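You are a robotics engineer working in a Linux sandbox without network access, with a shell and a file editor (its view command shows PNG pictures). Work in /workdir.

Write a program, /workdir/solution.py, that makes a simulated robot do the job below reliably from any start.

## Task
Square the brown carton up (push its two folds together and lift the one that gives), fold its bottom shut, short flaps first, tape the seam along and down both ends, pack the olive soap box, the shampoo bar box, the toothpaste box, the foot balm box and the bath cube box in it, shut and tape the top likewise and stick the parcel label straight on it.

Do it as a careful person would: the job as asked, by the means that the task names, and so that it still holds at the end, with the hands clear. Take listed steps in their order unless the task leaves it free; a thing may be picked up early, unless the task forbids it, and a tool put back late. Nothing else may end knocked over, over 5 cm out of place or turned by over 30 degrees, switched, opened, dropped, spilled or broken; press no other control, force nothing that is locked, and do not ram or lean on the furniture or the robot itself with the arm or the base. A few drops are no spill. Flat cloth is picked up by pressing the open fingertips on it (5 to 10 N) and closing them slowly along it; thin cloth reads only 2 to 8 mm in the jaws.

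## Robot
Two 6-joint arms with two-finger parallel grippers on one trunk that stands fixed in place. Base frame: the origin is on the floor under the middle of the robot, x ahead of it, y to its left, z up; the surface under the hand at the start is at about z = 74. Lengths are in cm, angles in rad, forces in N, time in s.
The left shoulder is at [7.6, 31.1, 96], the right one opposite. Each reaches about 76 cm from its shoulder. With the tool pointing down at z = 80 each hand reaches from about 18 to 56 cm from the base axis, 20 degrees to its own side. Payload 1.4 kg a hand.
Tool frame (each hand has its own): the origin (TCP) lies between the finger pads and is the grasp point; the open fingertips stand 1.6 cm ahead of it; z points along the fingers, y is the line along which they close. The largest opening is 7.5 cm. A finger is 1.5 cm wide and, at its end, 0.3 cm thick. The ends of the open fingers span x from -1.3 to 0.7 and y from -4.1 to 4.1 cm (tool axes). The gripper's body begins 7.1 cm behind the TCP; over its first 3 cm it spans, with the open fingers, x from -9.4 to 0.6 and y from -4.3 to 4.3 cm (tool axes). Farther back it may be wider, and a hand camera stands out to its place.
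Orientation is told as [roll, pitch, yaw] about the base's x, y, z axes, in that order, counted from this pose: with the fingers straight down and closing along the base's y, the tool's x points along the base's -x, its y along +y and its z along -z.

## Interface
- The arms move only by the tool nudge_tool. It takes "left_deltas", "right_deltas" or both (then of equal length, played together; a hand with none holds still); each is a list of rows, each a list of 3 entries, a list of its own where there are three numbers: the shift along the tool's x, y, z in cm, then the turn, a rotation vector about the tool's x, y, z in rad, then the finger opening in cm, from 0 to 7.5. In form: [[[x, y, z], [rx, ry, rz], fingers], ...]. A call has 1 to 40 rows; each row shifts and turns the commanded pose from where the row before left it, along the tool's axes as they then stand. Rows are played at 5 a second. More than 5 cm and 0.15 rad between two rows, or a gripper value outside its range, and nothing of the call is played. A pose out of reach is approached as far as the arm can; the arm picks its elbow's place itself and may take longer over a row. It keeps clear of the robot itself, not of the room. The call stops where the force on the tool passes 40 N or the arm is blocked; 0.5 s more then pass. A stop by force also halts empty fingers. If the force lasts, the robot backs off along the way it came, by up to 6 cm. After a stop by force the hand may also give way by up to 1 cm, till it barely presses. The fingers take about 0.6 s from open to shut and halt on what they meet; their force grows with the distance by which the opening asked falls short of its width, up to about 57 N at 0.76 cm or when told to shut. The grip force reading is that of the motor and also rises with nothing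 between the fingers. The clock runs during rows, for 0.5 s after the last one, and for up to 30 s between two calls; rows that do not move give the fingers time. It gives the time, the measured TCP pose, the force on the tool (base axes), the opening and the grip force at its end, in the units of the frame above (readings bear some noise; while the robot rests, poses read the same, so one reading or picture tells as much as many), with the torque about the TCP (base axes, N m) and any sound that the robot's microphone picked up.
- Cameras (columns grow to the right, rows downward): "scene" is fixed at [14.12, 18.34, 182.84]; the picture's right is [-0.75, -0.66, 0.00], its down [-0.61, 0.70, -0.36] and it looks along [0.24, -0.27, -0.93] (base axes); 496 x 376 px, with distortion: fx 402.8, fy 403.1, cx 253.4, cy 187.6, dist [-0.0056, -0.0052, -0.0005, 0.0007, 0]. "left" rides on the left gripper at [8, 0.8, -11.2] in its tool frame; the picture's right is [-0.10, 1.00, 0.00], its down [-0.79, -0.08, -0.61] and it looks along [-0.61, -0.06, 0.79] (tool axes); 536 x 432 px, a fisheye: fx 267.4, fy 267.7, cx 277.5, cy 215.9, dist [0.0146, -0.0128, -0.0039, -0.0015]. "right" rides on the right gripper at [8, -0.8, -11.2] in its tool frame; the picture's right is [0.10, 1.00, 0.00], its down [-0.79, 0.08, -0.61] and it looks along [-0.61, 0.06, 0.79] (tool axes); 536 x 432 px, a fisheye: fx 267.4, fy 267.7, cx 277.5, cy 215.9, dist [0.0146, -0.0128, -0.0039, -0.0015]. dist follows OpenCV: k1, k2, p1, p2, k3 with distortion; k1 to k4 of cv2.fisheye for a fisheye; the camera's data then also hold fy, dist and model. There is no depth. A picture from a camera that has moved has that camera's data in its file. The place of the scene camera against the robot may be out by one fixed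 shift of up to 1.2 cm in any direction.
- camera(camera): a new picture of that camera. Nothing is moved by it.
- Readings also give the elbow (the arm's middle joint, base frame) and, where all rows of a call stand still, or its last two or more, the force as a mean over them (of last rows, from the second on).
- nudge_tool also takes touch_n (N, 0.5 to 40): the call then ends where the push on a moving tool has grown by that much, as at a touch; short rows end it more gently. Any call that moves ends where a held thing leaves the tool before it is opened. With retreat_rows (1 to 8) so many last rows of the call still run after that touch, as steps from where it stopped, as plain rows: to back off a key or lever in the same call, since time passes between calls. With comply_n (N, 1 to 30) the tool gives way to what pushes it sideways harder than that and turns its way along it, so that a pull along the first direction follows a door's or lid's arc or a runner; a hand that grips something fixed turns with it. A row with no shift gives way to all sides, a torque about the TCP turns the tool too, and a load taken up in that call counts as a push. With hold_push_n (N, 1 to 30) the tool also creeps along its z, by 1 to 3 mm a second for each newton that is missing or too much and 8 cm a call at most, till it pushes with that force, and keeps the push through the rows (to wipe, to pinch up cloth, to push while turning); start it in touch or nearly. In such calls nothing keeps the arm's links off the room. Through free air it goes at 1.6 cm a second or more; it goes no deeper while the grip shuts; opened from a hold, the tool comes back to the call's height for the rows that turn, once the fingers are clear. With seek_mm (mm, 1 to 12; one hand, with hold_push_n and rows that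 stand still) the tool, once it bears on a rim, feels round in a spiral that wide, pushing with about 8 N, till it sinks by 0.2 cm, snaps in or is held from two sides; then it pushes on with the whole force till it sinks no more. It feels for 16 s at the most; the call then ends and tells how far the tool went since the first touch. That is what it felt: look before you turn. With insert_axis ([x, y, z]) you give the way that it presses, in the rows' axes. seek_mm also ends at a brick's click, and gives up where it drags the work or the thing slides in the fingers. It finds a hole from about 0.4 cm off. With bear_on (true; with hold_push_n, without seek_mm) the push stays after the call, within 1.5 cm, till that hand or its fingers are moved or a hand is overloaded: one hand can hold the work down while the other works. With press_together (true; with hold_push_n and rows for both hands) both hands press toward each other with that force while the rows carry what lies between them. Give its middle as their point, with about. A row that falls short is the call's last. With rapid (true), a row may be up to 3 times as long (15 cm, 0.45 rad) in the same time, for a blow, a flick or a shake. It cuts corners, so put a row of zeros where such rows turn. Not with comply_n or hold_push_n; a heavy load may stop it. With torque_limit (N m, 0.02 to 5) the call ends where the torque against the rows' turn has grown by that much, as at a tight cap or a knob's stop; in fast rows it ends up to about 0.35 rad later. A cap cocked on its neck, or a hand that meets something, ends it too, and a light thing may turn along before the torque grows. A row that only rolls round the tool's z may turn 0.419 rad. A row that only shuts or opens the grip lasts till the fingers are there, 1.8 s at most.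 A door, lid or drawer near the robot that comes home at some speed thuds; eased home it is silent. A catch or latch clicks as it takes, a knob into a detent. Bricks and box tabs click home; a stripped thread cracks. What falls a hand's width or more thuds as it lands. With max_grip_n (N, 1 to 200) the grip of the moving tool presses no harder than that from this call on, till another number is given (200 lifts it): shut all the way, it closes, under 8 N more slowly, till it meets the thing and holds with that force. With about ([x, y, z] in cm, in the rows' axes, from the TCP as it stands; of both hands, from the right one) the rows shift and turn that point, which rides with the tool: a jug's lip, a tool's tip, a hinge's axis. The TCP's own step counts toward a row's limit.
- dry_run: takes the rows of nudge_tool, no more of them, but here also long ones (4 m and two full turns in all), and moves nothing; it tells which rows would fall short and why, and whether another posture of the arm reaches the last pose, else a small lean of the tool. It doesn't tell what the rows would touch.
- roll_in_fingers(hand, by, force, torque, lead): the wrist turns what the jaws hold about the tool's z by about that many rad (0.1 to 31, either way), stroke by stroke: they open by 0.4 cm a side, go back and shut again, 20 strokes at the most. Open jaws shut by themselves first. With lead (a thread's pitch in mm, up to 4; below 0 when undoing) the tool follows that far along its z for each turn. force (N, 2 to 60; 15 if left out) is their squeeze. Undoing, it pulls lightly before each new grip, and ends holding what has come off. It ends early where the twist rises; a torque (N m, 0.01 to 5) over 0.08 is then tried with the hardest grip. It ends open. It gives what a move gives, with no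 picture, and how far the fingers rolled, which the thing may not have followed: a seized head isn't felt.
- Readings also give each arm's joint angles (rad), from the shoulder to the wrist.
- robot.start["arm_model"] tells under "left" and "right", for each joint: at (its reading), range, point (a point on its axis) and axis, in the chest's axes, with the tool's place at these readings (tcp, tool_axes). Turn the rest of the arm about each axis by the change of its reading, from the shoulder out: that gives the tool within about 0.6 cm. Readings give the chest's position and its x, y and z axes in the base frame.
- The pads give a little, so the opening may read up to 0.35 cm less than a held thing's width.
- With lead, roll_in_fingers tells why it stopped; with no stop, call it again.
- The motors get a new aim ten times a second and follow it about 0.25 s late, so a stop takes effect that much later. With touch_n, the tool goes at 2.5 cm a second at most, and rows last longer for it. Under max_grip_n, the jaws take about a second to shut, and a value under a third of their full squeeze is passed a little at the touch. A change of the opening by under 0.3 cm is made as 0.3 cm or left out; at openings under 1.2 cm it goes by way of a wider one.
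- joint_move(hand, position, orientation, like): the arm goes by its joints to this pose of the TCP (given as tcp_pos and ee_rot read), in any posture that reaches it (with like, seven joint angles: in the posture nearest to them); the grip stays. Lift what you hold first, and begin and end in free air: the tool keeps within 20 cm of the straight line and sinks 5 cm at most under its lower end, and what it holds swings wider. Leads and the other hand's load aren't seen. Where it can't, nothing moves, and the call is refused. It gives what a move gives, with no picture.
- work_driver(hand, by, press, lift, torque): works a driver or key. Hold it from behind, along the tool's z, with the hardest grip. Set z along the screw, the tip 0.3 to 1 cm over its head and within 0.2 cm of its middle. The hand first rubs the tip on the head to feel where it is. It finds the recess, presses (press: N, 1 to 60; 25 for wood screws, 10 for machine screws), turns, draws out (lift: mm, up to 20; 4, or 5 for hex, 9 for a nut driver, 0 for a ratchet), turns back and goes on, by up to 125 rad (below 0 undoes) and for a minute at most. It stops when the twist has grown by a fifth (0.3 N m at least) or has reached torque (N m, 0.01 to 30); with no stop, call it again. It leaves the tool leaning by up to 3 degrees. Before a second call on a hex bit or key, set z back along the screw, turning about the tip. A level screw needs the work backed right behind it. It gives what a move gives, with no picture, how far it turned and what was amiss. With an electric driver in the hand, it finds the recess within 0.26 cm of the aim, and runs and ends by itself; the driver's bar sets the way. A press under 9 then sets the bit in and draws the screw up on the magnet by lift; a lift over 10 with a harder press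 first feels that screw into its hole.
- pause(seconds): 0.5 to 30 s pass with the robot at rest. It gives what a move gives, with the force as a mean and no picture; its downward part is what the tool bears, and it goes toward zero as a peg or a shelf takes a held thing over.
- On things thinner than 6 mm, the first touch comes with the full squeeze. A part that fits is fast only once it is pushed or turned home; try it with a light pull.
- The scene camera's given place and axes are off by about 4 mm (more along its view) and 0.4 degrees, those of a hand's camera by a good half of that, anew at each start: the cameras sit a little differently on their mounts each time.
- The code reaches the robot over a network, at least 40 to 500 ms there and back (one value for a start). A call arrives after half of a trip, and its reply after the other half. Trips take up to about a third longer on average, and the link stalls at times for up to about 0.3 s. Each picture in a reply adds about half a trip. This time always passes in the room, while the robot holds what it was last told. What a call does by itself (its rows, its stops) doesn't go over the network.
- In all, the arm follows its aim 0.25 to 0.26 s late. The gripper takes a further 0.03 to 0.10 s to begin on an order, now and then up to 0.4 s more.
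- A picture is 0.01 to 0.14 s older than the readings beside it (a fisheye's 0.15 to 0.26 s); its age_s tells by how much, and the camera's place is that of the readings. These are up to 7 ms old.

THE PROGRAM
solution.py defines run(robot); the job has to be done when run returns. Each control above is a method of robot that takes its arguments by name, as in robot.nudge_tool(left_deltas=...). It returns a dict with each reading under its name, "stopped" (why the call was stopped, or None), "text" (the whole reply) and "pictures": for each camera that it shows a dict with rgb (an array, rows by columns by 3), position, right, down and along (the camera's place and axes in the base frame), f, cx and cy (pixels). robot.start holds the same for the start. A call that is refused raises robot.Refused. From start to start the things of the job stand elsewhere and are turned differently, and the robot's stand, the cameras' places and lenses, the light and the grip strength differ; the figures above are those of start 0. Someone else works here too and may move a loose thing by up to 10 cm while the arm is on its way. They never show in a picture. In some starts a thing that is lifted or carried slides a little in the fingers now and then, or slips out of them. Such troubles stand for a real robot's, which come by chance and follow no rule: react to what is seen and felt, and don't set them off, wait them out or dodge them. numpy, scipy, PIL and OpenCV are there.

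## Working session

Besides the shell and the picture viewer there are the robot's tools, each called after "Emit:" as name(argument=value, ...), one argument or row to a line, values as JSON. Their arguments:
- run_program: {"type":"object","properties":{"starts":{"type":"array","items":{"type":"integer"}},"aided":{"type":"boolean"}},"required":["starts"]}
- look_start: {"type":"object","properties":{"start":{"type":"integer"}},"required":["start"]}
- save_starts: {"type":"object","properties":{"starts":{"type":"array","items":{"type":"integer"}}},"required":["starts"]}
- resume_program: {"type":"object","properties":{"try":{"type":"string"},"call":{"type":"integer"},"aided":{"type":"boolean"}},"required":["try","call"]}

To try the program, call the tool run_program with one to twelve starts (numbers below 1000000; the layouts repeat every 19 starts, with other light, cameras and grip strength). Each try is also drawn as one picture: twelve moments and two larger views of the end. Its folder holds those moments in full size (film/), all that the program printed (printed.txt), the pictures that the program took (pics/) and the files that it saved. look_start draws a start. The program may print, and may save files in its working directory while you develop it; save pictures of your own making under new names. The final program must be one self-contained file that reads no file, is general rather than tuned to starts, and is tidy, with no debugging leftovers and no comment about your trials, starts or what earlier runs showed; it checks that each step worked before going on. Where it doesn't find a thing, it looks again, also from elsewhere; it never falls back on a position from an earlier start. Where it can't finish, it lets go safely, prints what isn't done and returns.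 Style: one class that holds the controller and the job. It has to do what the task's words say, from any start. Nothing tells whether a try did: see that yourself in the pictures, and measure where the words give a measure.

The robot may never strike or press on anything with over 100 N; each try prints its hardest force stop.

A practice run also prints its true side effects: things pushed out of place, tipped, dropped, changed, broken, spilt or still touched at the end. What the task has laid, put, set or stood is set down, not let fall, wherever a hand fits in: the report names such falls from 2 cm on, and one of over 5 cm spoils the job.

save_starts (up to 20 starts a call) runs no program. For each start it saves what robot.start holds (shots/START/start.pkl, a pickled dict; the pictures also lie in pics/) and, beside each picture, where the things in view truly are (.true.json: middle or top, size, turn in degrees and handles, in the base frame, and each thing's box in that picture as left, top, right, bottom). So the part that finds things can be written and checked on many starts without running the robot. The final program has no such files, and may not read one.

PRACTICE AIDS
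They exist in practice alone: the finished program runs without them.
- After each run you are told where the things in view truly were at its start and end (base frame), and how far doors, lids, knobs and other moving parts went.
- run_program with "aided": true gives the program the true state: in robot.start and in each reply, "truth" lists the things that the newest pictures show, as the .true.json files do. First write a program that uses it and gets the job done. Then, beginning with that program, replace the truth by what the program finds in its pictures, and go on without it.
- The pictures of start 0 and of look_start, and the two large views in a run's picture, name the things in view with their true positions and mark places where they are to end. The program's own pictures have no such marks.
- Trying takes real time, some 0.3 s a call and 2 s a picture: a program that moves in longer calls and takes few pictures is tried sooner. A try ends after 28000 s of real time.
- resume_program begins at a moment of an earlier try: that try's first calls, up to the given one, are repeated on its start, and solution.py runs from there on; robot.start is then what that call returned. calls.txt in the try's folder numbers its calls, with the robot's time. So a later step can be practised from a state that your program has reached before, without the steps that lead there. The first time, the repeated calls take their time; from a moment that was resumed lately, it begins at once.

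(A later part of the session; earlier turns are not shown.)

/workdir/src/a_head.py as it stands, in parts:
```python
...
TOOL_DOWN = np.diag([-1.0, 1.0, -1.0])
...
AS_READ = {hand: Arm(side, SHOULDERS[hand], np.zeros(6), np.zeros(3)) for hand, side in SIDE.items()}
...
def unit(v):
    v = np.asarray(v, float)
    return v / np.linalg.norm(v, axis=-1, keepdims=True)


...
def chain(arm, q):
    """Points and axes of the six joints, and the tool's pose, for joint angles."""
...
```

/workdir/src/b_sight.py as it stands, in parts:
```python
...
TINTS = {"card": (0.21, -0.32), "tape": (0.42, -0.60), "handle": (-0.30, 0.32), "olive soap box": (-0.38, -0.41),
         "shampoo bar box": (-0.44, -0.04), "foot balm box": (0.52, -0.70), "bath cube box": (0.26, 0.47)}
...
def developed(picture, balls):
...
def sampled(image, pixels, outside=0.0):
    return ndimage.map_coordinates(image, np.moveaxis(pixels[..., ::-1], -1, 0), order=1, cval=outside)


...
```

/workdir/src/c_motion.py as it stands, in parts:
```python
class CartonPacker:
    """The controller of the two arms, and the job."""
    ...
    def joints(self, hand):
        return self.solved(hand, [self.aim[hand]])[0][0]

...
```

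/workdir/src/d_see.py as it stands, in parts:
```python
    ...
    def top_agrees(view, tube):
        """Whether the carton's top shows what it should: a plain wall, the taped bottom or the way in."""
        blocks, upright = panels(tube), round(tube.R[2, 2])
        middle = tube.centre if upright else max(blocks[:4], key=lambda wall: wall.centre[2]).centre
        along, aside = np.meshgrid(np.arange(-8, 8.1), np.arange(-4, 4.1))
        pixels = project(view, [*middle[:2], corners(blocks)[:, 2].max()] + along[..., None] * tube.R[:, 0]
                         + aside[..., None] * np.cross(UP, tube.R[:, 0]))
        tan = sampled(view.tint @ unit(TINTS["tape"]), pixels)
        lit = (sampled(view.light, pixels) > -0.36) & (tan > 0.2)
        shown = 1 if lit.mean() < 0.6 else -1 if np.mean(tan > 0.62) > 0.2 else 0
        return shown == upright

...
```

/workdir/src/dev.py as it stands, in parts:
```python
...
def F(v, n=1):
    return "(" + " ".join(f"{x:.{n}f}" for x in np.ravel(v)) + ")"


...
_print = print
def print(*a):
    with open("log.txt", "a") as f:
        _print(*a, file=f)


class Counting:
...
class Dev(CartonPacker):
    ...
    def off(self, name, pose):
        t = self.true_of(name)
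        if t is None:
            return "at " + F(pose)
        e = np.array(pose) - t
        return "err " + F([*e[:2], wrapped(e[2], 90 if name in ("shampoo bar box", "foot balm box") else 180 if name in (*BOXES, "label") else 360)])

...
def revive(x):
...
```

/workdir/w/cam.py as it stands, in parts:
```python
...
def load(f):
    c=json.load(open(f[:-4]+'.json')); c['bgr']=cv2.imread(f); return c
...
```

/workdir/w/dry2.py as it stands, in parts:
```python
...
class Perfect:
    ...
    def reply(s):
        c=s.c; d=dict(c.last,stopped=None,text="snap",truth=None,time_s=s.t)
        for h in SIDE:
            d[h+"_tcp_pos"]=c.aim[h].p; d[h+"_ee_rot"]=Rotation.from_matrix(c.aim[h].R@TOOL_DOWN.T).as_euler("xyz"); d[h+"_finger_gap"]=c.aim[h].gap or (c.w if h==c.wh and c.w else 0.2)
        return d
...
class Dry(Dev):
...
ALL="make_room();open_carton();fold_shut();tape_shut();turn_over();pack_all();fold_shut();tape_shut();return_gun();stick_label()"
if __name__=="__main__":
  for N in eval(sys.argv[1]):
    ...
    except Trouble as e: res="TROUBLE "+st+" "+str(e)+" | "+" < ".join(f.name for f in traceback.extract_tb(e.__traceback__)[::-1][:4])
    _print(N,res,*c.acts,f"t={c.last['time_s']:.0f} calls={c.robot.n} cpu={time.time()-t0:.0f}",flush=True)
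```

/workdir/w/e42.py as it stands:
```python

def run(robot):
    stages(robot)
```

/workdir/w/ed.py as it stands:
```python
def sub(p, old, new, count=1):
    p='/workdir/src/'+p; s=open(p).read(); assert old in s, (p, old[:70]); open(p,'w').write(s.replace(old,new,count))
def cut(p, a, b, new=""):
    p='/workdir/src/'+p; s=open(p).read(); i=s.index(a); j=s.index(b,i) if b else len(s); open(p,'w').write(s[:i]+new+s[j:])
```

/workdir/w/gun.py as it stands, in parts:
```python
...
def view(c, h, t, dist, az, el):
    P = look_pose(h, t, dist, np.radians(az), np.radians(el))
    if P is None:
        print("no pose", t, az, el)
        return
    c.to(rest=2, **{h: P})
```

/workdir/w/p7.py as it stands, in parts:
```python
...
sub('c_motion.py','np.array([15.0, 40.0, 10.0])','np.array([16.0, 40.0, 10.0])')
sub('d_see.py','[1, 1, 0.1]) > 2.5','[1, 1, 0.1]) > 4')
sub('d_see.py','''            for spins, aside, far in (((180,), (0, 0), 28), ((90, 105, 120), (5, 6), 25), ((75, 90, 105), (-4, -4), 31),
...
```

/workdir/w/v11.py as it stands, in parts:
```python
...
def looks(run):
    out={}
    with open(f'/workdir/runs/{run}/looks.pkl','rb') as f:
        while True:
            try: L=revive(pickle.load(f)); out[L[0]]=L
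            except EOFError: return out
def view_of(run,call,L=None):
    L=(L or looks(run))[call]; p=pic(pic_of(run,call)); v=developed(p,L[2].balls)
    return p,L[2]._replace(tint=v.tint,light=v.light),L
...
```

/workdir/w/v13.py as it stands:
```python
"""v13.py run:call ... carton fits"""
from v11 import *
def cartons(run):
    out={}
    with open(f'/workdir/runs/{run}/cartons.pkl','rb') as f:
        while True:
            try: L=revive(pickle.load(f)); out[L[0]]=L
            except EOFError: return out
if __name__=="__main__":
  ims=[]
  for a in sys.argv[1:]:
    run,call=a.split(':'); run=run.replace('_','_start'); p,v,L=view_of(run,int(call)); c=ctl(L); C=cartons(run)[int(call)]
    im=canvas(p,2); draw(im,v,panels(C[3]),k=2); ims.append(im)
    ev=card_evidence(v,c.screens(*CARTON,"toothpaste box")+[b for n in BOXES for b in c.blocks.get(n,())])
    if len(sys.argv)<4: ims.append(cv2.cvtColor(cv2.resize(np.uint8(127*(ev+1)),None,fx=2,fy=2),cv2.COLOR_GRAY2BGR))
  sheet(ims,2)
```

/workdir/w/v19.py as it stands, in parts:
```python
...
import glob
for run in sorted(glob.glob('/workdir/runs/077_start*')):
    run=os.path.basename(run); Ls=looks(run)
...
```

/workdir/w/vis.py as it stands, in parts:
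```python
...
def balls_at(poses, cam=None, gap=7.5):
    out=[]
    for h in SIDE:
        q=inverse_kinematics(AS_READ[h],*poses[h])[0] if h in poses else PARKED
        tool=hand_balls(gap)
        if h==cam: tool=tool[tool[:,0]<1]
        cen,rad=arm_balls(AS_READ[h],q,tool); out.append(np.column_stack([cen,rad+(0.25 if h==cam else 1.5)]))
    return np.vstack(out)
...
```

```bash
cd /workdir; for s in 209 211 215 218 223 225 226; do echo == $s; grep -h "choose pack\|clear \[\|no way" runs/077_start$s/log.txt | head -12 | cut -c1-210 | awk '!seen[$0]++' | head -8; done
```

```text
== 209
   choose pack the shampoo bar box [(-1.34, 'left', ((0, -40, 0, 0), 0, 0))]
      clear ['0.5 l1 10', '0.9 s0 (-7 5 -6)', '0.9 s0 (-7 -5 -6)', '0.9 s0 (-7 -5 -6)', '1.9 l0 (-1 4 -4)', '4.8 s0 (-1 -4 1)'] tcp (-7.3 2.5 4.1)
   choose pack the foot balm box [(-1.36, 'left', ((1, -40, 0, 0), 0, 0))]
      clear ['0.5 l1 (-1 -5 -6)', '0.5 l1 (-1 -5 -6)', '0.5 l1 (-1 -5 -6)', '0.8 l1 (-1 -5 -6)', '1.7 l1 (-1 -4 -4)', '5.1 s0 (0 3 1)'] tcp (-7.5 -2.7 4.3)
   choose pack the olive soap box [(-2.62, 'left', ((2, -20, -2.49, 0), 8, 0))]
      clear ['0.1 s1 (9 0 -12)', '0.1 s1 (9 0 -12)', '0.1 s1 (9 0 -12)', '1.5 l0 (-1 5 -6)', '2.1 l0 (-1 4 -4)', '5.1 l0 (0 3 1)'] tcp (-1.6 2.8 4.2)
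   choose pack the bath cube box [(-2.62, 'left', ((0, -20, -2.6, 0), 8, 0))]
      clear ['0.4 s1 (9 0 -12)', '0.4 s1 (9 0 -12)', '0.4 s1 (9 0 -12)', '1.1 l1 (-1 -4 -6)', '2.0 l1 (-1 -4 -4)', '5.3 l1 (0 -3 1)'] tcp (-2.0 -2.6 4.0)
== 211
   choose pack the shampoo bar box [(-1.21, 'left', ((1, -45, 0, 0), 0, 0))]
      clear ['0.8 l1 10', '0.9 l1 (-7 -5 -6)', '0.9 l1 (-7 -5 -6)', '1.0 l1 (-7 -5 -6)', '1.7 l0 (-1 5 -4)', '4.7 s0 (0 -4 1)'] tcp (-7.3 2.6 4.1)
   choose pack the foot balm box [(-1.31, 'left', ((0, -35, 1.0, 0), 0, 0))]
      clear ['0.7 l1 (-1 -5 -6)', '0.7 l1 (-1 -5 -6)', '0.7 l1 (-1 -5 -6)', '1.0 l1 (-1 -5 -6)', '1.9 l1 (-1 -4 -4)', '5.4 l1 (0 -3 1)'] tcp (-6.5 -2.6 4.3)
!! TROUBLE p3 304 there is no way to pack the olive soap box | None | choose < pack < pack_box < pack_box
Trouble: there is no way to pack the olive soap box.
!! TROUBLE p3 305 there is no way to take the carton by its flaps | None | choose_pair < lead_by_flaps < swing_round < bring_to
Trouble: there is no way to take the carton by its flaps.
== 215
   choose pack the shampoo bar box [(-1.20, 'left', ((0, -50, 0, 0), 0, 0))]
      clear ['0.9 l1 (-7 -5 -6)', '0.9 l1 (-7 -5 -6)', '0.9 l1 (-7 -5 -6)', '1.0 l1 (-7 -5 -6)', '1.7 l0 (-1 5 -6)', '4.7 s0 (0 -4 1)'] tcp (-7.3 2.5 4.1)
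   choose pack the foot balm box [(-1.27, 'left', ((0, -40, 0, 0), 0, 0))]
      clear ['0.6 s0 (-7 5 -6)', '0.6 s0 (-7 5 -6)', '0.6 s0 (-7 5 -6)', '1.0 l1 (-1 -5 -6)', '1.8 l1 (-1 -5 -6)', '5.1 s0 (0 3 1)'] tcp (-7.5 -2.6 4.3)
   choose pack the olive soap box [(-2.50, 'left', ((0, -15, -2.49, 0), 4, 0))]
      clear ['0.2 s1 (9 0 -12)', '0.2 s1 (9 0 -12)', '0.2 s1 (9 0 -12)', '1.5 l0 (-1 5 -6)', '2.1 l0 (-1 4 -4)', '5.0 l0 (0 3 1)'] tcp (-1.6 2.7 4.1)
   choose pack the bath cube box [(-2.45, 'left', ((2, -15, -2.6, 0), 4, 0))]
      clear ['0.5 s1 (9 0 -12)', '0.5 s1 (9 0 -12)', '0.5 s1 (9 0 -12)', '1.1 l1 (-1 -4 -6)', '2.0 l1 (-1 -4 -4)', '5.3 l1 (0 -3 1)'] tcp (-1.9 -2.6 3.9)
== 218
   choose pack the shampoo bar box [(-1.21, 'left', ((1, -45, 0, 0), 0, 0))]
      clear ['0.8 l1 10', '0.9 l1 (-7 -5 -6)', '0.9 l1 (-7 -5 -6)', '1.0 l1 (-7 -5 -6)', '1.7 l0 (-1 5 -4)', '4.7 s0 (0 -4 1)'] tcp (-7.3 2.6 4.1)
   choose pack the foot balm box [(-1.36, 'left', ((1, -40, 0, 0), 0, 0))]
      clear ['0.5 l1 (-1 -5 -6)', '0.5 l1 (-1 -5 -6)', '0.5 l1 (-1 -5 -6)', '0.8 l1 (-1 -5 -6)', '1.7 l1 (-1 -4 -4)', '5.1 s0 (0 3 1)'] tcp (-7.5 -2.7 4.3)
   choose pack the olive soap box [(-1.97, 'left', ((2, -15, -2.49, 0), 4, 0))]
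      clear ['0.2 s1 (9 0 -12)', '0.2 s1 (9 0 -12)', '0.2 s1 (9 0 -12)', '1.5 l0 (-1 5 -6)', '2.1 l0 (-1 4 -4)', '5.0 l0 (0 3 1)'] tcp (-1.6 2.7 4.1)
   choose pack the bath cube box [(-1.90, 'left', ((2, -10, -2.6, 0), 0, 0))]
      clear ['0.6 s1 (9 0 -12)', '0.6 s1 (9 0 -12)', '0.6 s1 (9 0 -12)', '1.2 l1 (-1 -4 -6)', '2.0 l1 (-1 -4 -4)', '5.2 l1 (0 -3 1)'] tcp (-1.8 -2.6 3.8)
== 223
   choose pack the shampoo bar box [(-1.21, 'left', ((1, -45, 0, 0), 0, 0))]
      clear ['0.8 l1 10', '0.9 l1 (-7 -5 -6)', '0.9 l1 (-7 -5 -6)', '1.0 l1 (-7 -5 -6)', '1.7 l0 (-1 5 -4)', '4.7 s0 (0 -4 1)'] tcp (-7.3 2.6 4.1)
   choose pack the foot balm box [(-1.36, 'left', ((1, -40, 0, 0), 0, 0))]
      clear ['0.5 l1 (-1 -5 -6)', '0.5 l1 (-1 -5 -6)', '0.5 l1 (-1 -5 -6)', '0.8 l1 (-1 -5 -6)', '1.7 l1 (-1 -4 -4)', '5.1 s0 (0 3 1)'] tcp (-7.5 -2.7 4.3)
!! TROUBLE p3 415 there is no way to pack the olive soap box | None | choose < pack < pack_box < pack_box
Trouble: there is no way to pack the olive soap box.
!! TROUBLE p3 430 there is no way to pack the olive soap box | None | choose < pack < pack_box < pack_box
!! TROUBLE p3 445 there is no way to pack the olive soap box | None | choose < pack < pack_box < pack_box
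== 225
   choose pack the shampoo bar box [(-1.20, 'left', ((2, -50, 0, 0), 0, 0))]
      clear ['0.9 l1 (-7 -5 -6)', '0.9 l1 (-7 -5 -6)', '0.9 l1 (-7 -5 -6)', '1.0 l1 (-7 -5 -6)', '1.7 l0 (-1 5 -6)', '4.7 s0 (0 -4 1)'] tcp (-7.3 2.5 4.1)
   choose pack the foot balm box [(-1.27, 'left', ((0, -40, 0, 0), 0, 0))]
      clear ['0.7 s0 (-7 -5 -6)', '0.7 s0 (-7 -5 -6)', '0.7 s0 (-7 5 -6)', '1.0 l1 (-1 -5 -6)', '1.8 l1 (-1 -5 -6)', '5.1 s0 (0 3 1)'] tcp (-7.5 -2.6 4.3)
   choose pack the olive soap box [(-2.19, 'left', ((0, -20, -2.49, 0), 8, 0))]
      clear ['0.1 s1 (9 0 -12)', '0.1 s1 (9 0 -12)', '0.1 s1 (9 0 -12)', '1.5 l0 (-1 5 -6)', '2.1 l0 (-1 4 -4)', '5.1 l0 (0 3 1)'] tcp (-1.6 2.8 4.2)
   choose pack the bath cube box [(-2.11, 'left', ((0, -20, -2.6, 0), 8, 0))]
      clear ['0.4 s1 (9 0 -12)', '0.4 s1 (9 0 -12)', '0.4 s1 (9 0 -12)', '1.1 l1 (-1 -4 -6)', '2.0 l1 (-1 -4 -4)', '5.3 l1 (0 -3 1)'] tcp (-2.0 -2.6 4.0)
== 226
   choose pack the shampoo bar box [(-1.20, 'left', ((0, -50, 0, 0), 0, 0))]
      clear ['0.9 l1 (-7 -5 -6)', '0.9 l1 (-7 -5 -6)', '0.9 l1 (-7 -5 -6)', '1.0 l1 (-7 -5 -6)', '1.7 l0 (-1 5 -6)', '4.7 s0 (0 -4 1)'] tcp (-7.3 2.5 4.1)
   choose pack the foot balm box [(-1.36, 'left', ((1, -40, 0, 0), 0, 0))]
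      clear ['0.5 l1 (-1 -5 -6)', '0.5 l1 (-1 -5 -6)', '0.5 l1 (-1 -5 -6)', '0.8 l1 (-1 -5 -6)', '1.7 l1 (-1 -4 -4)', '5.1 s0 (0 3 1)'] tcp (-7.5 -2.7 4.3)
!! TROUBLE p3 311 there is no way to pack the olive soap box | None | choose < pack < pack_box < pack_box
Trouble: there is no way to pack the olive soap box.
!! TROUBLE p3 326 there is no way to pack the olive soap box | None | choose < pack < pack_box < pack_box
!! TROUBLE p3 351 there is no way to pack the olive soap box | None | choose < pack < pack_box < pack_box
```

```bash
cd /workdir; sed -n 120,238p src/dev.py; cat build.py; cat w/vis.py | head -40
```

```text
                off = min((np.array(T[name]["centre"]) - P[k].centre for k in ks), key=np.linalg.norm)
                tube = tube._replace(centre=tube.centre + off)
                break
        flaps = list(E.flaps)
        for name, t in T.items():
            if name.endswith("flap") and (np.array(t["pivot"]) - tube.centre) @ tube.R[:, 2] > 0:
                flaps[int(np.argmin([np.linalg.norm(side_of(tube, k)[0] - t["pivot"]) for k in range(4)]))] = t["now"]
        return on_table(tube._replace(flaps=tuple(flaps)))

    def look(self, camera):
        view = super().look(camera)
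        with open("looks.pkl", "ab") as f:
            pickle.dump(plain((self.robot.n, camera, view._replace(tint=None, light=None), {h: self.read_joints(h) for h in SIDE}, self.arms, None, self.robot.truth, self.blocks, self.poses, self.held)), f)
        return view

    def true_of(self, name):
        T = {t["name"].replace("brown carton ", ""): t for t in self.robot.truth or []}
        t = T.get({"gun": "blue tape gun", "feeder": "parcel label", "label": "parcel label", "flat": "brown carton"}.get(name, name))
        if t:
            return np.array([*(np.array(t["centre"]) + 8 * heading(t["yaw"]) * (name == "flat"))[:2], t["yaw"] + 90 * (name in ("feeder", "label"))])

    def off(self, name, pose):
        t = self.true_of(name)
        if t is None:
            return "at " + F(pose)
        e = np.array(pose) - t
        return "err " + F([*e[:2], wrapped(e[2], 90 if name in ("shampoo bar box", "foot balm box") else 180 if name in (*BOXES, "label") else 360)])

    def dbg_found(self, name, view, score, support, pose):
        print(f"   find[{self.robot.n}{'h' if view.lens[3] else 's'}] {name[:7]} {self.__dict__.pop('score', 0):.2f}/{support:.2f}/{score} {F(pose, 0)} {self.off(name, pose)}")

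    def dbg_thing(self, name, pose):
        print(f"   laid[{self.robot.n}] {name[:7]} {F(pose, 0)} {self.off(name, pose)}")

    def flap_angles(self):
        T = self.truth(quiet=True)
        c = T.get("brown carton", {})
        return " ".join(f"{''.join(w[0] for w in k.split())}={t['now']:.0f}" for k, t in T.items() if k.endswith("flap") and abs(t["now"]) > 0.6 and ("top" in k) == bool(self.carton.shut)) + f" {c.get('centre', '')}"

    def dbg_carton(self, view, E, t, support, agree, scores):
        true = None
        try:
            true = self.true_carton(t)
            err = f"err {F((t.centre - true.centre)[:2])} yaw {wrapped(bearing(t.R[:, 0]) - bearing(true.R[:, 0]), 180):.1f} sh {t.shear - true.shear:.1f} {self.flap_angles()}"
        except Exception as e:
            err = repr(e)
        print(f"   SEE[{self.robot.n}] {F(t.centre)} yaw {bearing(t.R[:, 0]):.0f} sh {t.shear:.0f} fl {F(t.flaps, 0)} agree {agree:.2f} sup {support:.2f} {F(scores, 2)} | {err} | exp {F((E.centre - t.centre)[:2])} {wrapped(bearing(E.R[:, 0]) - bearing(t.R[:, 0]), 180):.0f} {E.shear - t.shear:.0f}")
        with open("cartons.pkl", "ab") as f:
            pickle.dump(plain((self.robot.n, view._replace(tint=None, light=None), E, t, true, self.blocks)), f)

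    def dbg_label(self, what):
        top, d, n = self.seam()
        self.robot.camera(camera="scene" if what in ("over", "pressed", "left") else "right")
        t = [t for t in self.robot.truth or [] if t["name"] == "parcel label"]
        print("     L", self.robot.n, what, [(F([(x["centre"] - top) @ v for v in (d, n, UP)]), round(wrapped(x["yaw"] + 90 - bearing(d), 180)), x["tilt"], x["foot_top_z"]) for x in t], self.opening("right"), F(self.felt("right")), self.last["stopped"] or "", *re.findall("heard.*", self.last["text"]))

    def dbg_trouble(self, e):
        print("!! TROUBLE", self.stage, self.robot.n, e, "|", self.last["stopped"], "|", " < ".join(f.name for f in traceback.extract_tb(e.__traceback__)[::-1][:4]))
        _print("trouble", self.stage, self.robot.n, e)

    def dbg_packed(self):
        self.truth("packed", "left"); self.true_boxes()

    def nearest(self, hand, aim, names=("walls", "short flaps", "long flaps")):
        tool = self.tool_balls(hand, aim.gap)
        cen, rad = arm_balls(self.arms[hand], self.solved(hand, [aim])[0][0], tool)
        d, nm, k, i = min(((block_distance(b, cen) - rad).min(), nm, k, (block_distance(b, cen) - rad).argmin()) for nm in names for k, b in enumerate(self.blocks[nm]))
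        return f"{d:.1f} {nm[0]}{k} {F(tool[i - 13][:3], 0) if i >= 13 else i}"

    def true_boxes(self):
        top, d, n = self.seam()
        for t in self.robot.truth or []:
            p = np.array(t.get("centre", [999, 0, 0])) - top
            if t["name"] in BOXES and np.linalg.norm(p[:2]) < 14:
                print("       ", t["name"][:8], F([p @ d, p @ n, t["centre"][2] - TABLE]), "yaw", round(wrapped(t["yaw"] - bearing(d), 180)), "tilt", t["tilt"], t["foot_top_z"])

    def mark(self, name):
        state = {k: v for k, v in self.__dict__.items() if k not in ("robot", "last")}
        with open(f"state_{name}.pkl", "wb") as f:
            pickle.dump((self.robot.n, name, plain(state), {k: v for k, v in self.last.items() if k not in ("pictures", "truth")}), f)
        print(f"== {name} call {self.robot.n} t={self.last['time_s']:.0f}")


def revive(x):
    kind, v = x
    if kind == "raw":
        return v
    if kind == "dict":
        return {k: revive(w) for k, w in v.items()}
    items = [revive(w) for w in v]
    return items if kind == "list" else tuple(items) if kind == "tuple" else globals()[kind](*items)


def make(robot, cls):
    if STATE:
        n, name, state, last = pickle.loads(zlib.decompress(base64.b64decode(STATE)))
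        c = cls.__new__(cls)
        c.robot, c.last = Counting(robot, n), last
        c.__dict__.update(revive(state))
        return c, name
    return cls(Counting(robot, 0)), None


NAMES = "survey room open fold1 tape1 turn p1 p2 p3 p4 p5 fold2 tape2 gun label".split()


def stages(robot, last="label"):
    c, stage = make(robot, Dev)
    import time
    for name, (_, step) in list(zip(NAMES, c.steps()))[NAMES.index(stage) + 1 if stage else 0:NAMES.index(last) + 1]:
        c.stage = name
        try:
            if not c.attempt(step):
                _print("gave up", name); return c
        except Exception:
            print(traceback.format_exc()); _print("crash", name, c.robot.n); return c
        c.mark(name); print("   cpu", round(time.process_time()))
    _print("done")
    return c
"""usage: build.py extra.py [state.pkl]   (dev build)  |  build.py final"""
import sys, glob, base64, zlib, pickle
parts = sorted(glob.glob('/workdir/src/[a-y]_*.py'))
s = "".join(open(p).read() for p in parts)
if sys.argv[1] == 'final':
    s += open('/workdir/src/z_run.py').read()
    s = ''.join(l for l in s.splitlines(True) if '#dbg' not in l)
else:
    st = ''
    if len(sys.argv) > 2:
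        raw = open(sys.argv[2], 'rb').read()
        st = base64.b64encode(zlib.compress(raw)).decode()
        print('resume at call', pickle.loads(raw)[:2])
    s += open('/workdir/src/dev.py').read() + f"\nSTATE = '{st}'\n" + open(sys.argv[1]).read()
compile(s, 'solution.py', 'exec')
open('/workdir/solution.py', 'w').write(s)
from off import *
import json, os, time
def pic(f):
    c=json.load(open(f[:-4]+'.json')); c['rgb']=cv2.imread(f)[...,::-1]; return c
def mount(hand,N):
    st=pickle.load(open(f'/workdir/shots/{N}/start.pkl','rb')); p=st['pictures'][hand]
    R=Rotation.from_euler("xyz",st[hand+"_ee_rot"]).as_matrix()@TOOL_DOWN
    return R.T@(np.array(p['position'])-st[hand+'_tcp_pos']), R.T@np.column_stack([p[k] for k in ('right','down','along')])
def tool_of(p,hand,N=0):
    t,M=mount(hand,N); u,_,v=np.linalg.svd(np.column_stack([p[k] for k in ('right','down','along')])@M.T); R=u@v
    return np.array(p['position'])-R@t,R
def balls_at(poses, cam=None, gap=7.5):
    out=[]
    for h in SIDE:
        q=inverse_kinematics(AS_READ[h],*poses[h])[0] if h in poses else PARKED
        tool=hand_balls(gap)
        if h==cam: tool=tool[tool[:,0]<1]
        cen,rad=arm_balls(AS_READ[h],q,tool); out.append(np.column_stack([cen,rad+(0.25 if h==cam else 1.5)]))
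    return np.vstack(out)
def draw(im,view,blocks,colours=None,col=(0,255,255),screens=(),k=1):
    o,p,a,rim=visible_edges(view,blocks,colours or ['x']*len(blocks),screens)
    for (x,y),r in zip(project(view,placed(blocks,o,p)),rim):
        cv2.circle(im,(int(((x+.5)*k-.5)*16),int(((y+.5)*k-.5)*16)),14,col if r else (255,128,0),-1,cv2.LINE_AA,4)
def canvas(p,k=1): return cv2.resize(np.ascontiguousarray(p['rgb'][...,::-1]),None,fx=k,fy=k,interpolation=cv2.INTER_CUBIC)
def sheet(ims,cols,out='/workdir/w/m.png'):
    H=max(i.shape[0] for i in ims);W=max(i.shape[1] for i in ims)
    ims=[np.pad(i,((0,H-i.shape[0]),(0,W-i.shape[1]),(0,0))) for i in ims]
    while len(ims)%cols: ims.append(ims[0]*0)
    cv2.imwrite(out,np.vstack([np.hstack(ims[r:r+cols]) for r in range(0,len(ims),cols)]))
def flat_tube(f):
    u=heading(f['yaw']); return on_table(Tube(np.array(f["centre"])+8*u,np.column_stack([u,UP,np.cross(u,UP)]),2.0,False,(0,0,0,0)))
def pic_of(run,call):
    """file of the picture taken at this call (run like '073_start190' or '73:190')"""
    d=glob.glob(f'/workdir/runs/{run}')[0]
    cams=[int(l.split()[0]) for l in open(d+'/calls.txt') if l.split()[-1]=='camera']
    files=sorted(glob.glob(d+'/pics/*.png'),key=lambda f:int(os.path.basename(f).split('_')[0]))
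    files=[f for f in files if not os.path.basename(f).startswith('000')]
    return dict(zip(cams[::-1],files[::-1]))[call]
```

```bash
cd /workdir/w; cat > /tmp/p.py <<'EOF'
from ed import *
sub("d_see.py", "lit = (sampled(view.light, pixels) > -0.36) & (tan > 0.2)", "lit = (sampled(view.light, pixels) > -0.48) & (tan > 0.2)")
sub("d_see.py", "        shown = 1 if lit.mean() < 0.6 else", "        print('      top', upright, F([lit.mean(), np.mean(tan > 0.62)], 2))  #dbg\n        shown = 1 if lit.mean() < 0.75 else")
EOF
PYTHONPATH=.:$PYTHONPATH python3 /tmp/p.py; cd ..; python3 build.py w/e42.py >/dev/null; cd w
cat > v21.py <<'EOF'
from v13 import *
import glob, off
R={}
for run in sorted(glob.glob('/workdir/runs/077_start*')):
    run=os.path.basename(run); Ls=looks(run)
    try: Cs=cartons(run)
    except FileNotFoundError: continue
    for call,C in Cs.items():
        if call not in Ls: continue
        p,v,L=view_of(run,call,Ls); t=C[3]; E=C[2]
        if min(E.flaps)>80: kind="taped?"; t=t._replace(flaps=(90,)*4)
        elif max(E.flaps)>30: continue
        else: kind=("U" if t.R[2,2]>.5 else "L")+"s"*t.shut
        off.print=lambda *a: R.setdefault(kind,[]).append(a[2][1:-1].replace("0.","."))
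        CartonPacker.top_agrees(v,t)
for k,v in R.items(): print(k,len(v),", ".join(sorted(set(v))))
EOF
python3 v21.py | cut -c1-900
sed -i 's/        for h in SIDE:\n            d\[h/XX/' dry2.py
python3 - <<'EOF'
s=open('/workdir/w/dry2.py').read()
s=s.replace('''d[h+"_tcp_pos"]=c.aim[h].p; d[h+"_ee_rot"]=Rotation.from_matrix(c.aim[h].R@TOOL_DOWN.T).as_euler("xyz");''','''p,R=chain(AS_READ[h],c.joints(h))[2:]; d[h+"_tcp_pos"]=p; d[h+"_ee_rot"]=Rotation.from_matrix(R@TOOL_DOWN.T).as_euler("xyz");''')
open('/workdir/w/dry2.py','w').write(s)
EOF
cat > dry3.py <<'EOF'
"""dry3.py 077_223:p2,077_226:p2 'stage;stage' [-v] : plans from a real state"""
from dry2 import *
def state(a):
    run,name=a.split(':'); run=run.replace('_','_start'); N=int(run.split('start')[1])%19
    n,name,st,last=pickle.load(open(f'/workdir/runs/{run}/state_{name}.pkl','rb'))
    r=Perfect(N); c=Dry.__new__(Dry); c.robot=Counting(r,n); c.robot.truth=None; r.c=c; c.last=last; c.__dict__.update(revive(st)); c.acts=[]
    c.view=developed(r.start['pictures']['scene'],balls_at({})); return c
if __name__=="__main__":
  for a in sys.argv[1].split(','):
    t0=time.time(); c=state(a)
    try:
        for st in sys.argv[2].split(";"): eval("c."+st)
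        res="ok"
    except Trouble as e: res="TROUBLE "+st+" "+str(e)+" | "+" < ".join(f.name for f in traceback.extract_tb(e.__traceback__)[::-1][:4])
    _print(a,res,*c.acts,f"cpu={time.time()-t0:.0f}",flush=True)
EOF
python3 dry3.py 077_211:p2,077_223:p2,077_226:p2 "pack_box('olive soap box')" | cut -c1-200; cd ..; grep -n -B8 -A3 "TROUBLE p3 304" runs/077_start211/log.txt | cut -c1-200; grep -h "SEE\[30[0-9]" runs/077_start211/log.txt | cut -c1-160
```

```text
L 13 1.00 .00
U 20 .00 .00, .00 .01, .00 .08, .00 .14, .03 .03, .05 .03, .08 .01, .09 .06, .10 .02, .12 .00, .15 .01, .16 .00, .18 .00, .18 .01, .18 .06, .19 .02, .25 .01, .26 .00, .26 .02
taped? 21 .56 .24, .61 .32, .62 .31, .64 .32, .76 .56, .83 .56, .93 .56, .99 .41, 1.00 .29, 1.00 .41, 1.00 .56
Ls 25 .02 .02, .04 .02, .05 .01, .07 .02, .12 .05, .30 .03, .31 .03, .38 .00, .49 .01, .50 .00, .50 .01, .52 .01, .55 .01, .61 .00, 1.00 .00
Us 95 .00 .00, .00 .01, .00 .02, .00 .03, .00 .08, .01 .00, .01 .01, .01 .04, .08 .18, .09 .16, .10 .18, .14 .01, .14 .03, .14 .16, .15 .16, .16 .16, .17 .10, .18 .09, .18 .10, .19 .00, .19 .09, .19 .10, .20 .00, .20 .09, .21 .21, .22 .00, .22 .20, .22 .21, .22 .22, .23 .00, .23 .20, .23 .21, .24 .20, .24 .21, .25 .00, .25 .16, .25 .17, .27 .00, .27 .16, .28 .16, .31 .01, .31 .03, .33 .14, .33 .15, .34 .15, .36 .00, .39 .00, .42 .00, .45 .00, .46 .00, .60 .00, .61 .00, .63 .00
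247-   SEE[291] (40.0 -0.1 79.3) yaw -41 sh 90 fl (-1 1 1 -1) agree 0.93 sup 0.77 (1.13) | err (-0.1 -0.2) yaw 0.5 sh 0.1  [45.6, 6.2, 79.2] | exp (-0.0 0.0) -0 -0
248-   choose move the olive soap box [(-0.00, 'left', ((0, -20, 0, 0), ((46.0, 43.0, 75.5), 0), 180))]
249-   find[293h] olive s 0.00/0.95/(-0.2) (34 26 79) err (-0.7 -0.3 0.3)
250-  T295 picked olive soap box wall=88 bbf=90 fbf=90 lbf=95 rbf=91 ([45.6, 6.2, 79.2], -42.0, 90) 
251-       l: e=(-0.3 -0.2 -0.0) f=(0.1 -0.0 0.4) g=5.38 
252-   laid[300] olive s (46 43 -162) err (0.1 0.5 1.0)
253-   SEE[304] (40.0 -0.0 79.3) yaw -41 sh 90 fl (-1 1 1 -1) agree 0.93 sup 0.77 (1.12) | err (-0.1 -0.2) yaw 0.5 sh 0.1  [45.6, 6.2, 79.2] | exp (0.0 -0.0) 0 -0
254-   changed 0.0
255:!! TROUBLE p3 304 there is no way to pack the olive soap box | None | choose < pack < pack_box < pack_box
256-Trouble: there is no way to pack the olive soap box.
257-   SEE[305] (41.6 2.4 84.8) yaw -42 sh 90 fl (-10 34 30 -18) agree 0.92 sup 0.91 (1.13 1.13 1.13 1.10) | err (-4.0 -3.8) yaw 0.2 sh 0.1  [45.6, 6.2, 79.2] | exp (-1.6 -2.5) 0 0
258-   find[305s] gun 0.00/0.99/(-0.0) (45 -46 29) at (45.4 -45.9 29.4)
   SEE[304] (40.0 -0.0 79.3) yaw -41 sh 90 fl (-1 1 1 -1) agree 0.93 sup 0.77 (1.12) | err (-0.1 -0.2) yaw 0.5 sh 0.1  [45.6, 6.2, 79.2] | exp (0.0 -0.0) 0 -0
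   SEE[305] (41.6 2.4 84.8) yaw -42 sh 90 fl (-10 34 30 -18) agree 0.92 sup 0.91 (1.13 1.13 1.13 1.10) | err (-4.0 -3.8) yaw 0.2 sh 0.1  [45.6, 6.2, 79.2] | exp
   SEE[306] (41.7 2.3 84.3) yaw -42 sh 90 fl (-14 34 28 -14) agree 0.93 sup 0.91 (1.16 1.12 1.10 1.10) | err (-3.9 -3.9) yaw -0.2 sh 0.0  [45.6, 6.2, 79.2] | ex
   SEE[307] (41.6 2.4 84.8) yaw -42 sh 90 fl (-9 34 31 -18) agree 0.92 sup 0.91 (1.15 1.13 1.10 1.11) | err (-4.0 -3.8) yaw 0.3 sh -0.0  [45.6, 6.2, 79.2] | exp
   SEE[308] (41.7 2.3 84.6) yaw -42 sh 90 fl (-12 34 30 -16) agree 0.92 sup 0.91 (1.15 1.13 1.09 1.11) | err (-3.9 -3.9) yaw 0.1 sh -0.1  [45.6, 6.2, 79.2] | exTraceback (most recent call last):
  File "/workdir/w/dry3.py", line 15, in <module>
    _print(a,res,*c.acts,f"cpu={time.time()-t0:.0f}",flush=True)
    ^^^^^^
NameError: name '_print' is not defined. Did you mean: 'print'?
```

```bash
cd /workdir/w; cat > /tmp/p.py <<'EOF'
from ed import *
cut("d_see.py", """        tan = sampled(view.tint @ unit(TINTS["tape"]), pixels)
""", """        return shown == upright""", """        tan, light = sampled(view.tint @ unit(TINTS["tape"]), pixels), sampled(view.light, pixels)
        tape, card = (tan > 0.62) & (light > -0.7), (tan > 0.2) & (light > -0.38)
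        print('      top', upright, F([np.mean(tape | card), tape.mean()], 2))  #dbg
        shown = 1 if np.mean(tape | card) < 0.7 else -1 if tape.mean() > 0.15 else 0
""")
EOF
cat ed.py; PYTHONPATH=.:$PYTHONPATH python3 /tmp/p.py; grep -n -A14 "def top_agrees" ../src/d_see.py | tail -7; cd ..; python3 build.py w/e42.py >/dev/null; cd w; python3 v21.py | cut -c1-900; sed -i 's/^from dry2 import \*/from dry2 import *\nfrom off import _print/' dry3.py; python3 dry3.py 077_211:p2,077_223:p2,077_226:p2 "pack_box('olive soap box')" | cut -c1-200
```

```text
def sub(p, old, new, count=1):
    p='/workdir/src/'+p; s=open(p).read(); assert old in s, (p, old[:70]); open(p,'w').write(s.replace(old,new,count))
def cut(p, a, b, new=""):
    p='/workdir/src/'+p; s=open(p).read(); i=s.index(a); j=s.index(b,i) if b else len(s); open(p,'w').write(s[:i]+new+s[j:])
233-        tape, card = (tan > 0.62) & (light > -0.7), (tan > 0.2) & (light > -0.38)
234-        print('      top', upright, F([np.mean(tape | card), tape.mean()], 2))  #dbg
235-        shown = 1 if np.mean(tape | card) < 0.7 else -1 if tape.mean() > 0.15 else 0
236-        return shown == upright
237-
238-    @staticmethod
239-    def fit_carton(view, evidence, screens, shape, turns, reach):
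L 13 .88 .00, 1.00 .00
U 20 .00 .00, .01 .00, .02 .00, .03 .00, .05 .00, .07 .00, .12 .00, .17 .00
taped? 21 .57 .24, .61 .32, .64 .32, .71 .31, .99 .41, 1.00 .29, 1.00 .41, 1.00 .56
Ls 25 .00 .00, .01 .00, .02 .00, .06 .00, .20 .03, .21 .03, .22 .03, .26 .00, .33 .00, .35 .00, .39 .00, .40 .00, .42 .00, 1.00 .00
Us 95 .00 .00, .01 .00, .01 .01, .08 .00, .09 .00, .10 .00, .13 .13, .14 .00, .14 .06, .14 .07, .14 .14, .16 .00, .17 .09, .18 .00, .18 .07, .18 .10, .19 .07, .19 .08, .19 .10, .20 .00, .20 .08, .20 .13, .21 .00, .21 .08, .22 .00, .22 .08, .23 .00, .24 .00, .25 .00, .26 .00, .28 .11, .29 .00, .31 .10, .31 .12, .32 .10, .43 .00, .44 .00
077_211:p2 ok l:oliv cpu=3
077_223:p2 ok l:oliv cpu=2
077_226:p2 ok l:oliv cpu=2
```

```bash
cd /workdir/w; sed -i 's/a\[2\]\[1:-1\].replace("0.",".")/a[2][1:-1].replace("0.",".")+(f"@{run[-3:]}:{call}" if kind=="taped?" else "")/' v21.py; python3 v21.py | grep taped | cut -c1-700; cat see.py | head -20
```

```text
taped? 21 .57 .24@218:503, .61 .32@225:502, .64 .32@215:666, .71 .31@209:487, .99 .41@215:535, 1.00 .29@219:225, 1.00 .29@219:226, 1.00 .41@223:268, 1.00 .56@209:213, 1.00 .56@209:435, 1.00 .56@211:196, 1.00 .56@214:214, 1.00 .56@215:312, 1.00 .56@215:618, 1.00 .56@217:327, 1.00 .56@218:216, 1.00 .56@218:450, 1.00 .56@223:336, 1.00 .56@225:217, 1.00 .56@225:449, 1.00 .56@226:221
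"""see.py cols scale run:call[:x0,y0,x1,y1] ... (run may be left out after the first)"""
from vis import *
ims=[]; run=None
for a in sys.argv[3:]:
    p=a.split(':')
    if '_' in p[0]: run=p.pop(0).replace('_','_start')
    im=cv2.imread(pic_of(run,int(p[0])))
    if len(p)>1: c=[int(v) for v in p[1].split(',')]; im=im[c[1]:c[3],c[0]:c[2]]
    sc=float(sys.argv[2]); im=cv2.resize(im,None,fx=sc,fy=sc,interpolation=cv2.INTER_CUBIC if sc>1 else cv2.INTER_AREA)
    cv2.putText(im,run[-3:]+':'+p[0],(3,14),0,0.5,(0,255,255),1); ims.append(im)
sheet(ims,int(sys.argv[1]))
```

```bash
cd /workdir/w; python3 see.py 3 3 077_215:535:180,130,370,290 077_223:268:180,130,370,290 077_219:225:180,130,370,290 077_215:618:180,130,370,290 077_223:336:180,130,370,290 077_218:503:180,130,370,290; cd ..; grep -n "R2[0-9][0-9] \|TROUBLE\|tape (" runs/077_start223/log.txt | head -32 | cut -c1-150
```

```text
48:!! TROUBLE room 56 the gun has slipped out of the fingers | stopped in row 4 (right hand): the held thing left the tool; the commanded pose is now 
98:!! TROUBLE open 130 the left arm does not reach far enough | None | move < square_up < open_carton < attempt
180:  R233 (-8.0 4.0 -5.0) -> (-8.0 0.0 3.9) f (-0.2 -0.6 0.1)   
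181:  R234 (-8.0 1.2 -5.0 0.0 3.0 -5.5) -> (-8.0 -5.4 1.7) f (0.1 0.6 -4.8)   
182:  R235 (-16.5 -5.3 -5.0) -> (-16.3 0.1 -5.0) f (0.0 -0.4 -0.6)   
183:  R236 (-13.0 -5.3 -5.0 4.5) -> (-12.6 0.1 -5.2) f (4.1 -1.0 -0.0)   
184:  R237 (-12.6 -1.6 -5.0 7.0 -1.0) -> (-12.1 0.0 -1.1) f (6.7 -0.1 -0.2)    heard: rip
185:  R238 (-12.6 -0.7 -5.0 6.5 -1.0) -> (-12.2 0.1 -0.4) f (6.2 -0.7 0.1)   
186:  R239 (-12.6 -0.3 -5.0 0.8) -> (-12.8 0.3 0.1) f (0.9 -0.8 -0.8)   
187:  R240 (-10.6 2.4 -5.0 0.0 -0.5) -> (-10.6 0.3 2.6) f (-0.2 -1.0 0.3)   
188:  R241 (-10.6 1.7 -5.0 0.5 9.0) -> (-10.3 -0.2 1.7) f (0.4 -0.0 -9.1)    heard: rip
189:  R242 (-3.1 1.7 -5.0 1.5 12.0) -> (-2.5 -0.2 1.6) f (1.1 -0.5 -11.8)    heard: rip
192:  R246 (8.0 1.7 42.0 1.0 9.0) -> (8.7 0.2 1.7) f (-0.9 1.5 -10.4)    heard: rip
193:  R247 (9.5 1.7 50.0 1.0 7.5) -> (10.4 0.1 1.6) f (-2.8 3.5 -9.9)   
194:  R248 (11.1 1.6 50.0 1.0 7.0) -> (11.6 0.1 1.6) f (-0.9 1.6 -8.1)   
195:  R249 (11.9 1.6 50.0 1.0 7.0) -> (14.7 -0.0 -0.9) f (-3.4 3.6 -6.3)    heard: snap
196:  R250 (14.7 -1.0 50.0) -> (15.2 0.3 -0.7) f (-1.8 1.5 -1.2)   
197:  R251 (13.2 -1.0 50.0 -3.0 0.8) -> (13.4 0.1 -0.8) f (-4.2 1.3 -2.1)   
198:  R252 (13.4 -6.0 50.0 -5.0 1.0) -> (13.4 -0.2 -5.6) f (-7.7 3.1 -3.3)   
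199:  R253 (14.9 -5.4 40.0) -> (15.2 0.3 -5.2) f (-0.8 0.6 -1.4)   
200:  R254 (16.4 -4.5 30.0) -> (16.8 0.4 -4.3) f (-0.5 0.2 -0.8)   
201:  R255 (18.4 -3.9 30.0) -> (18.8 0.5 -3.4) f (-0.6 0.1 -1.1)   
202:  R256 (20.4 -3.3 30.0) -> (20.9 0.4 -2.7) f (-1.3 1.5 -2.2)   
203:  R257 (22.4 -2.7 30.0) -> (23.0 0.4 -2.1) f (-1.3 1.5 -2.4)   
205:  R258 (24.4 -2.1 30.0) -> (24.8 0.4 -1.5) f (-1.0 1.1 -2.0)   
209:      tape (9 9 9 9 9 9 9 5 0 0 0) (0.88 0.88 0.88 0.89 0.88 0.89 0.91 0.75 0.39 0.39 0.38)
210:!! TROUBLE tape1 268 the tape does not lie along the seam and down both ends | None | tape_shut < attempt
275:      tape (9 9 9 9 9 9 9 9 9 9 9) (0.88 0.88 0.88 0.88 0.89 0.89 0.90 0.91 0.91 0.91 0.91)
276:      tape (9 9 9) (1.07 1.06 1.05)
277:      tape (9 8 9) (0.68 0.69 0.68)
343:!! TROUBLE p3 415 there is no way to pack the olive soap box | None | choose < pack < pack_box < pack_box
358:!! TROUBLE p3 430 there is no way to pack the olive soap box | None | choose < pack < pack_box < pack_box
```

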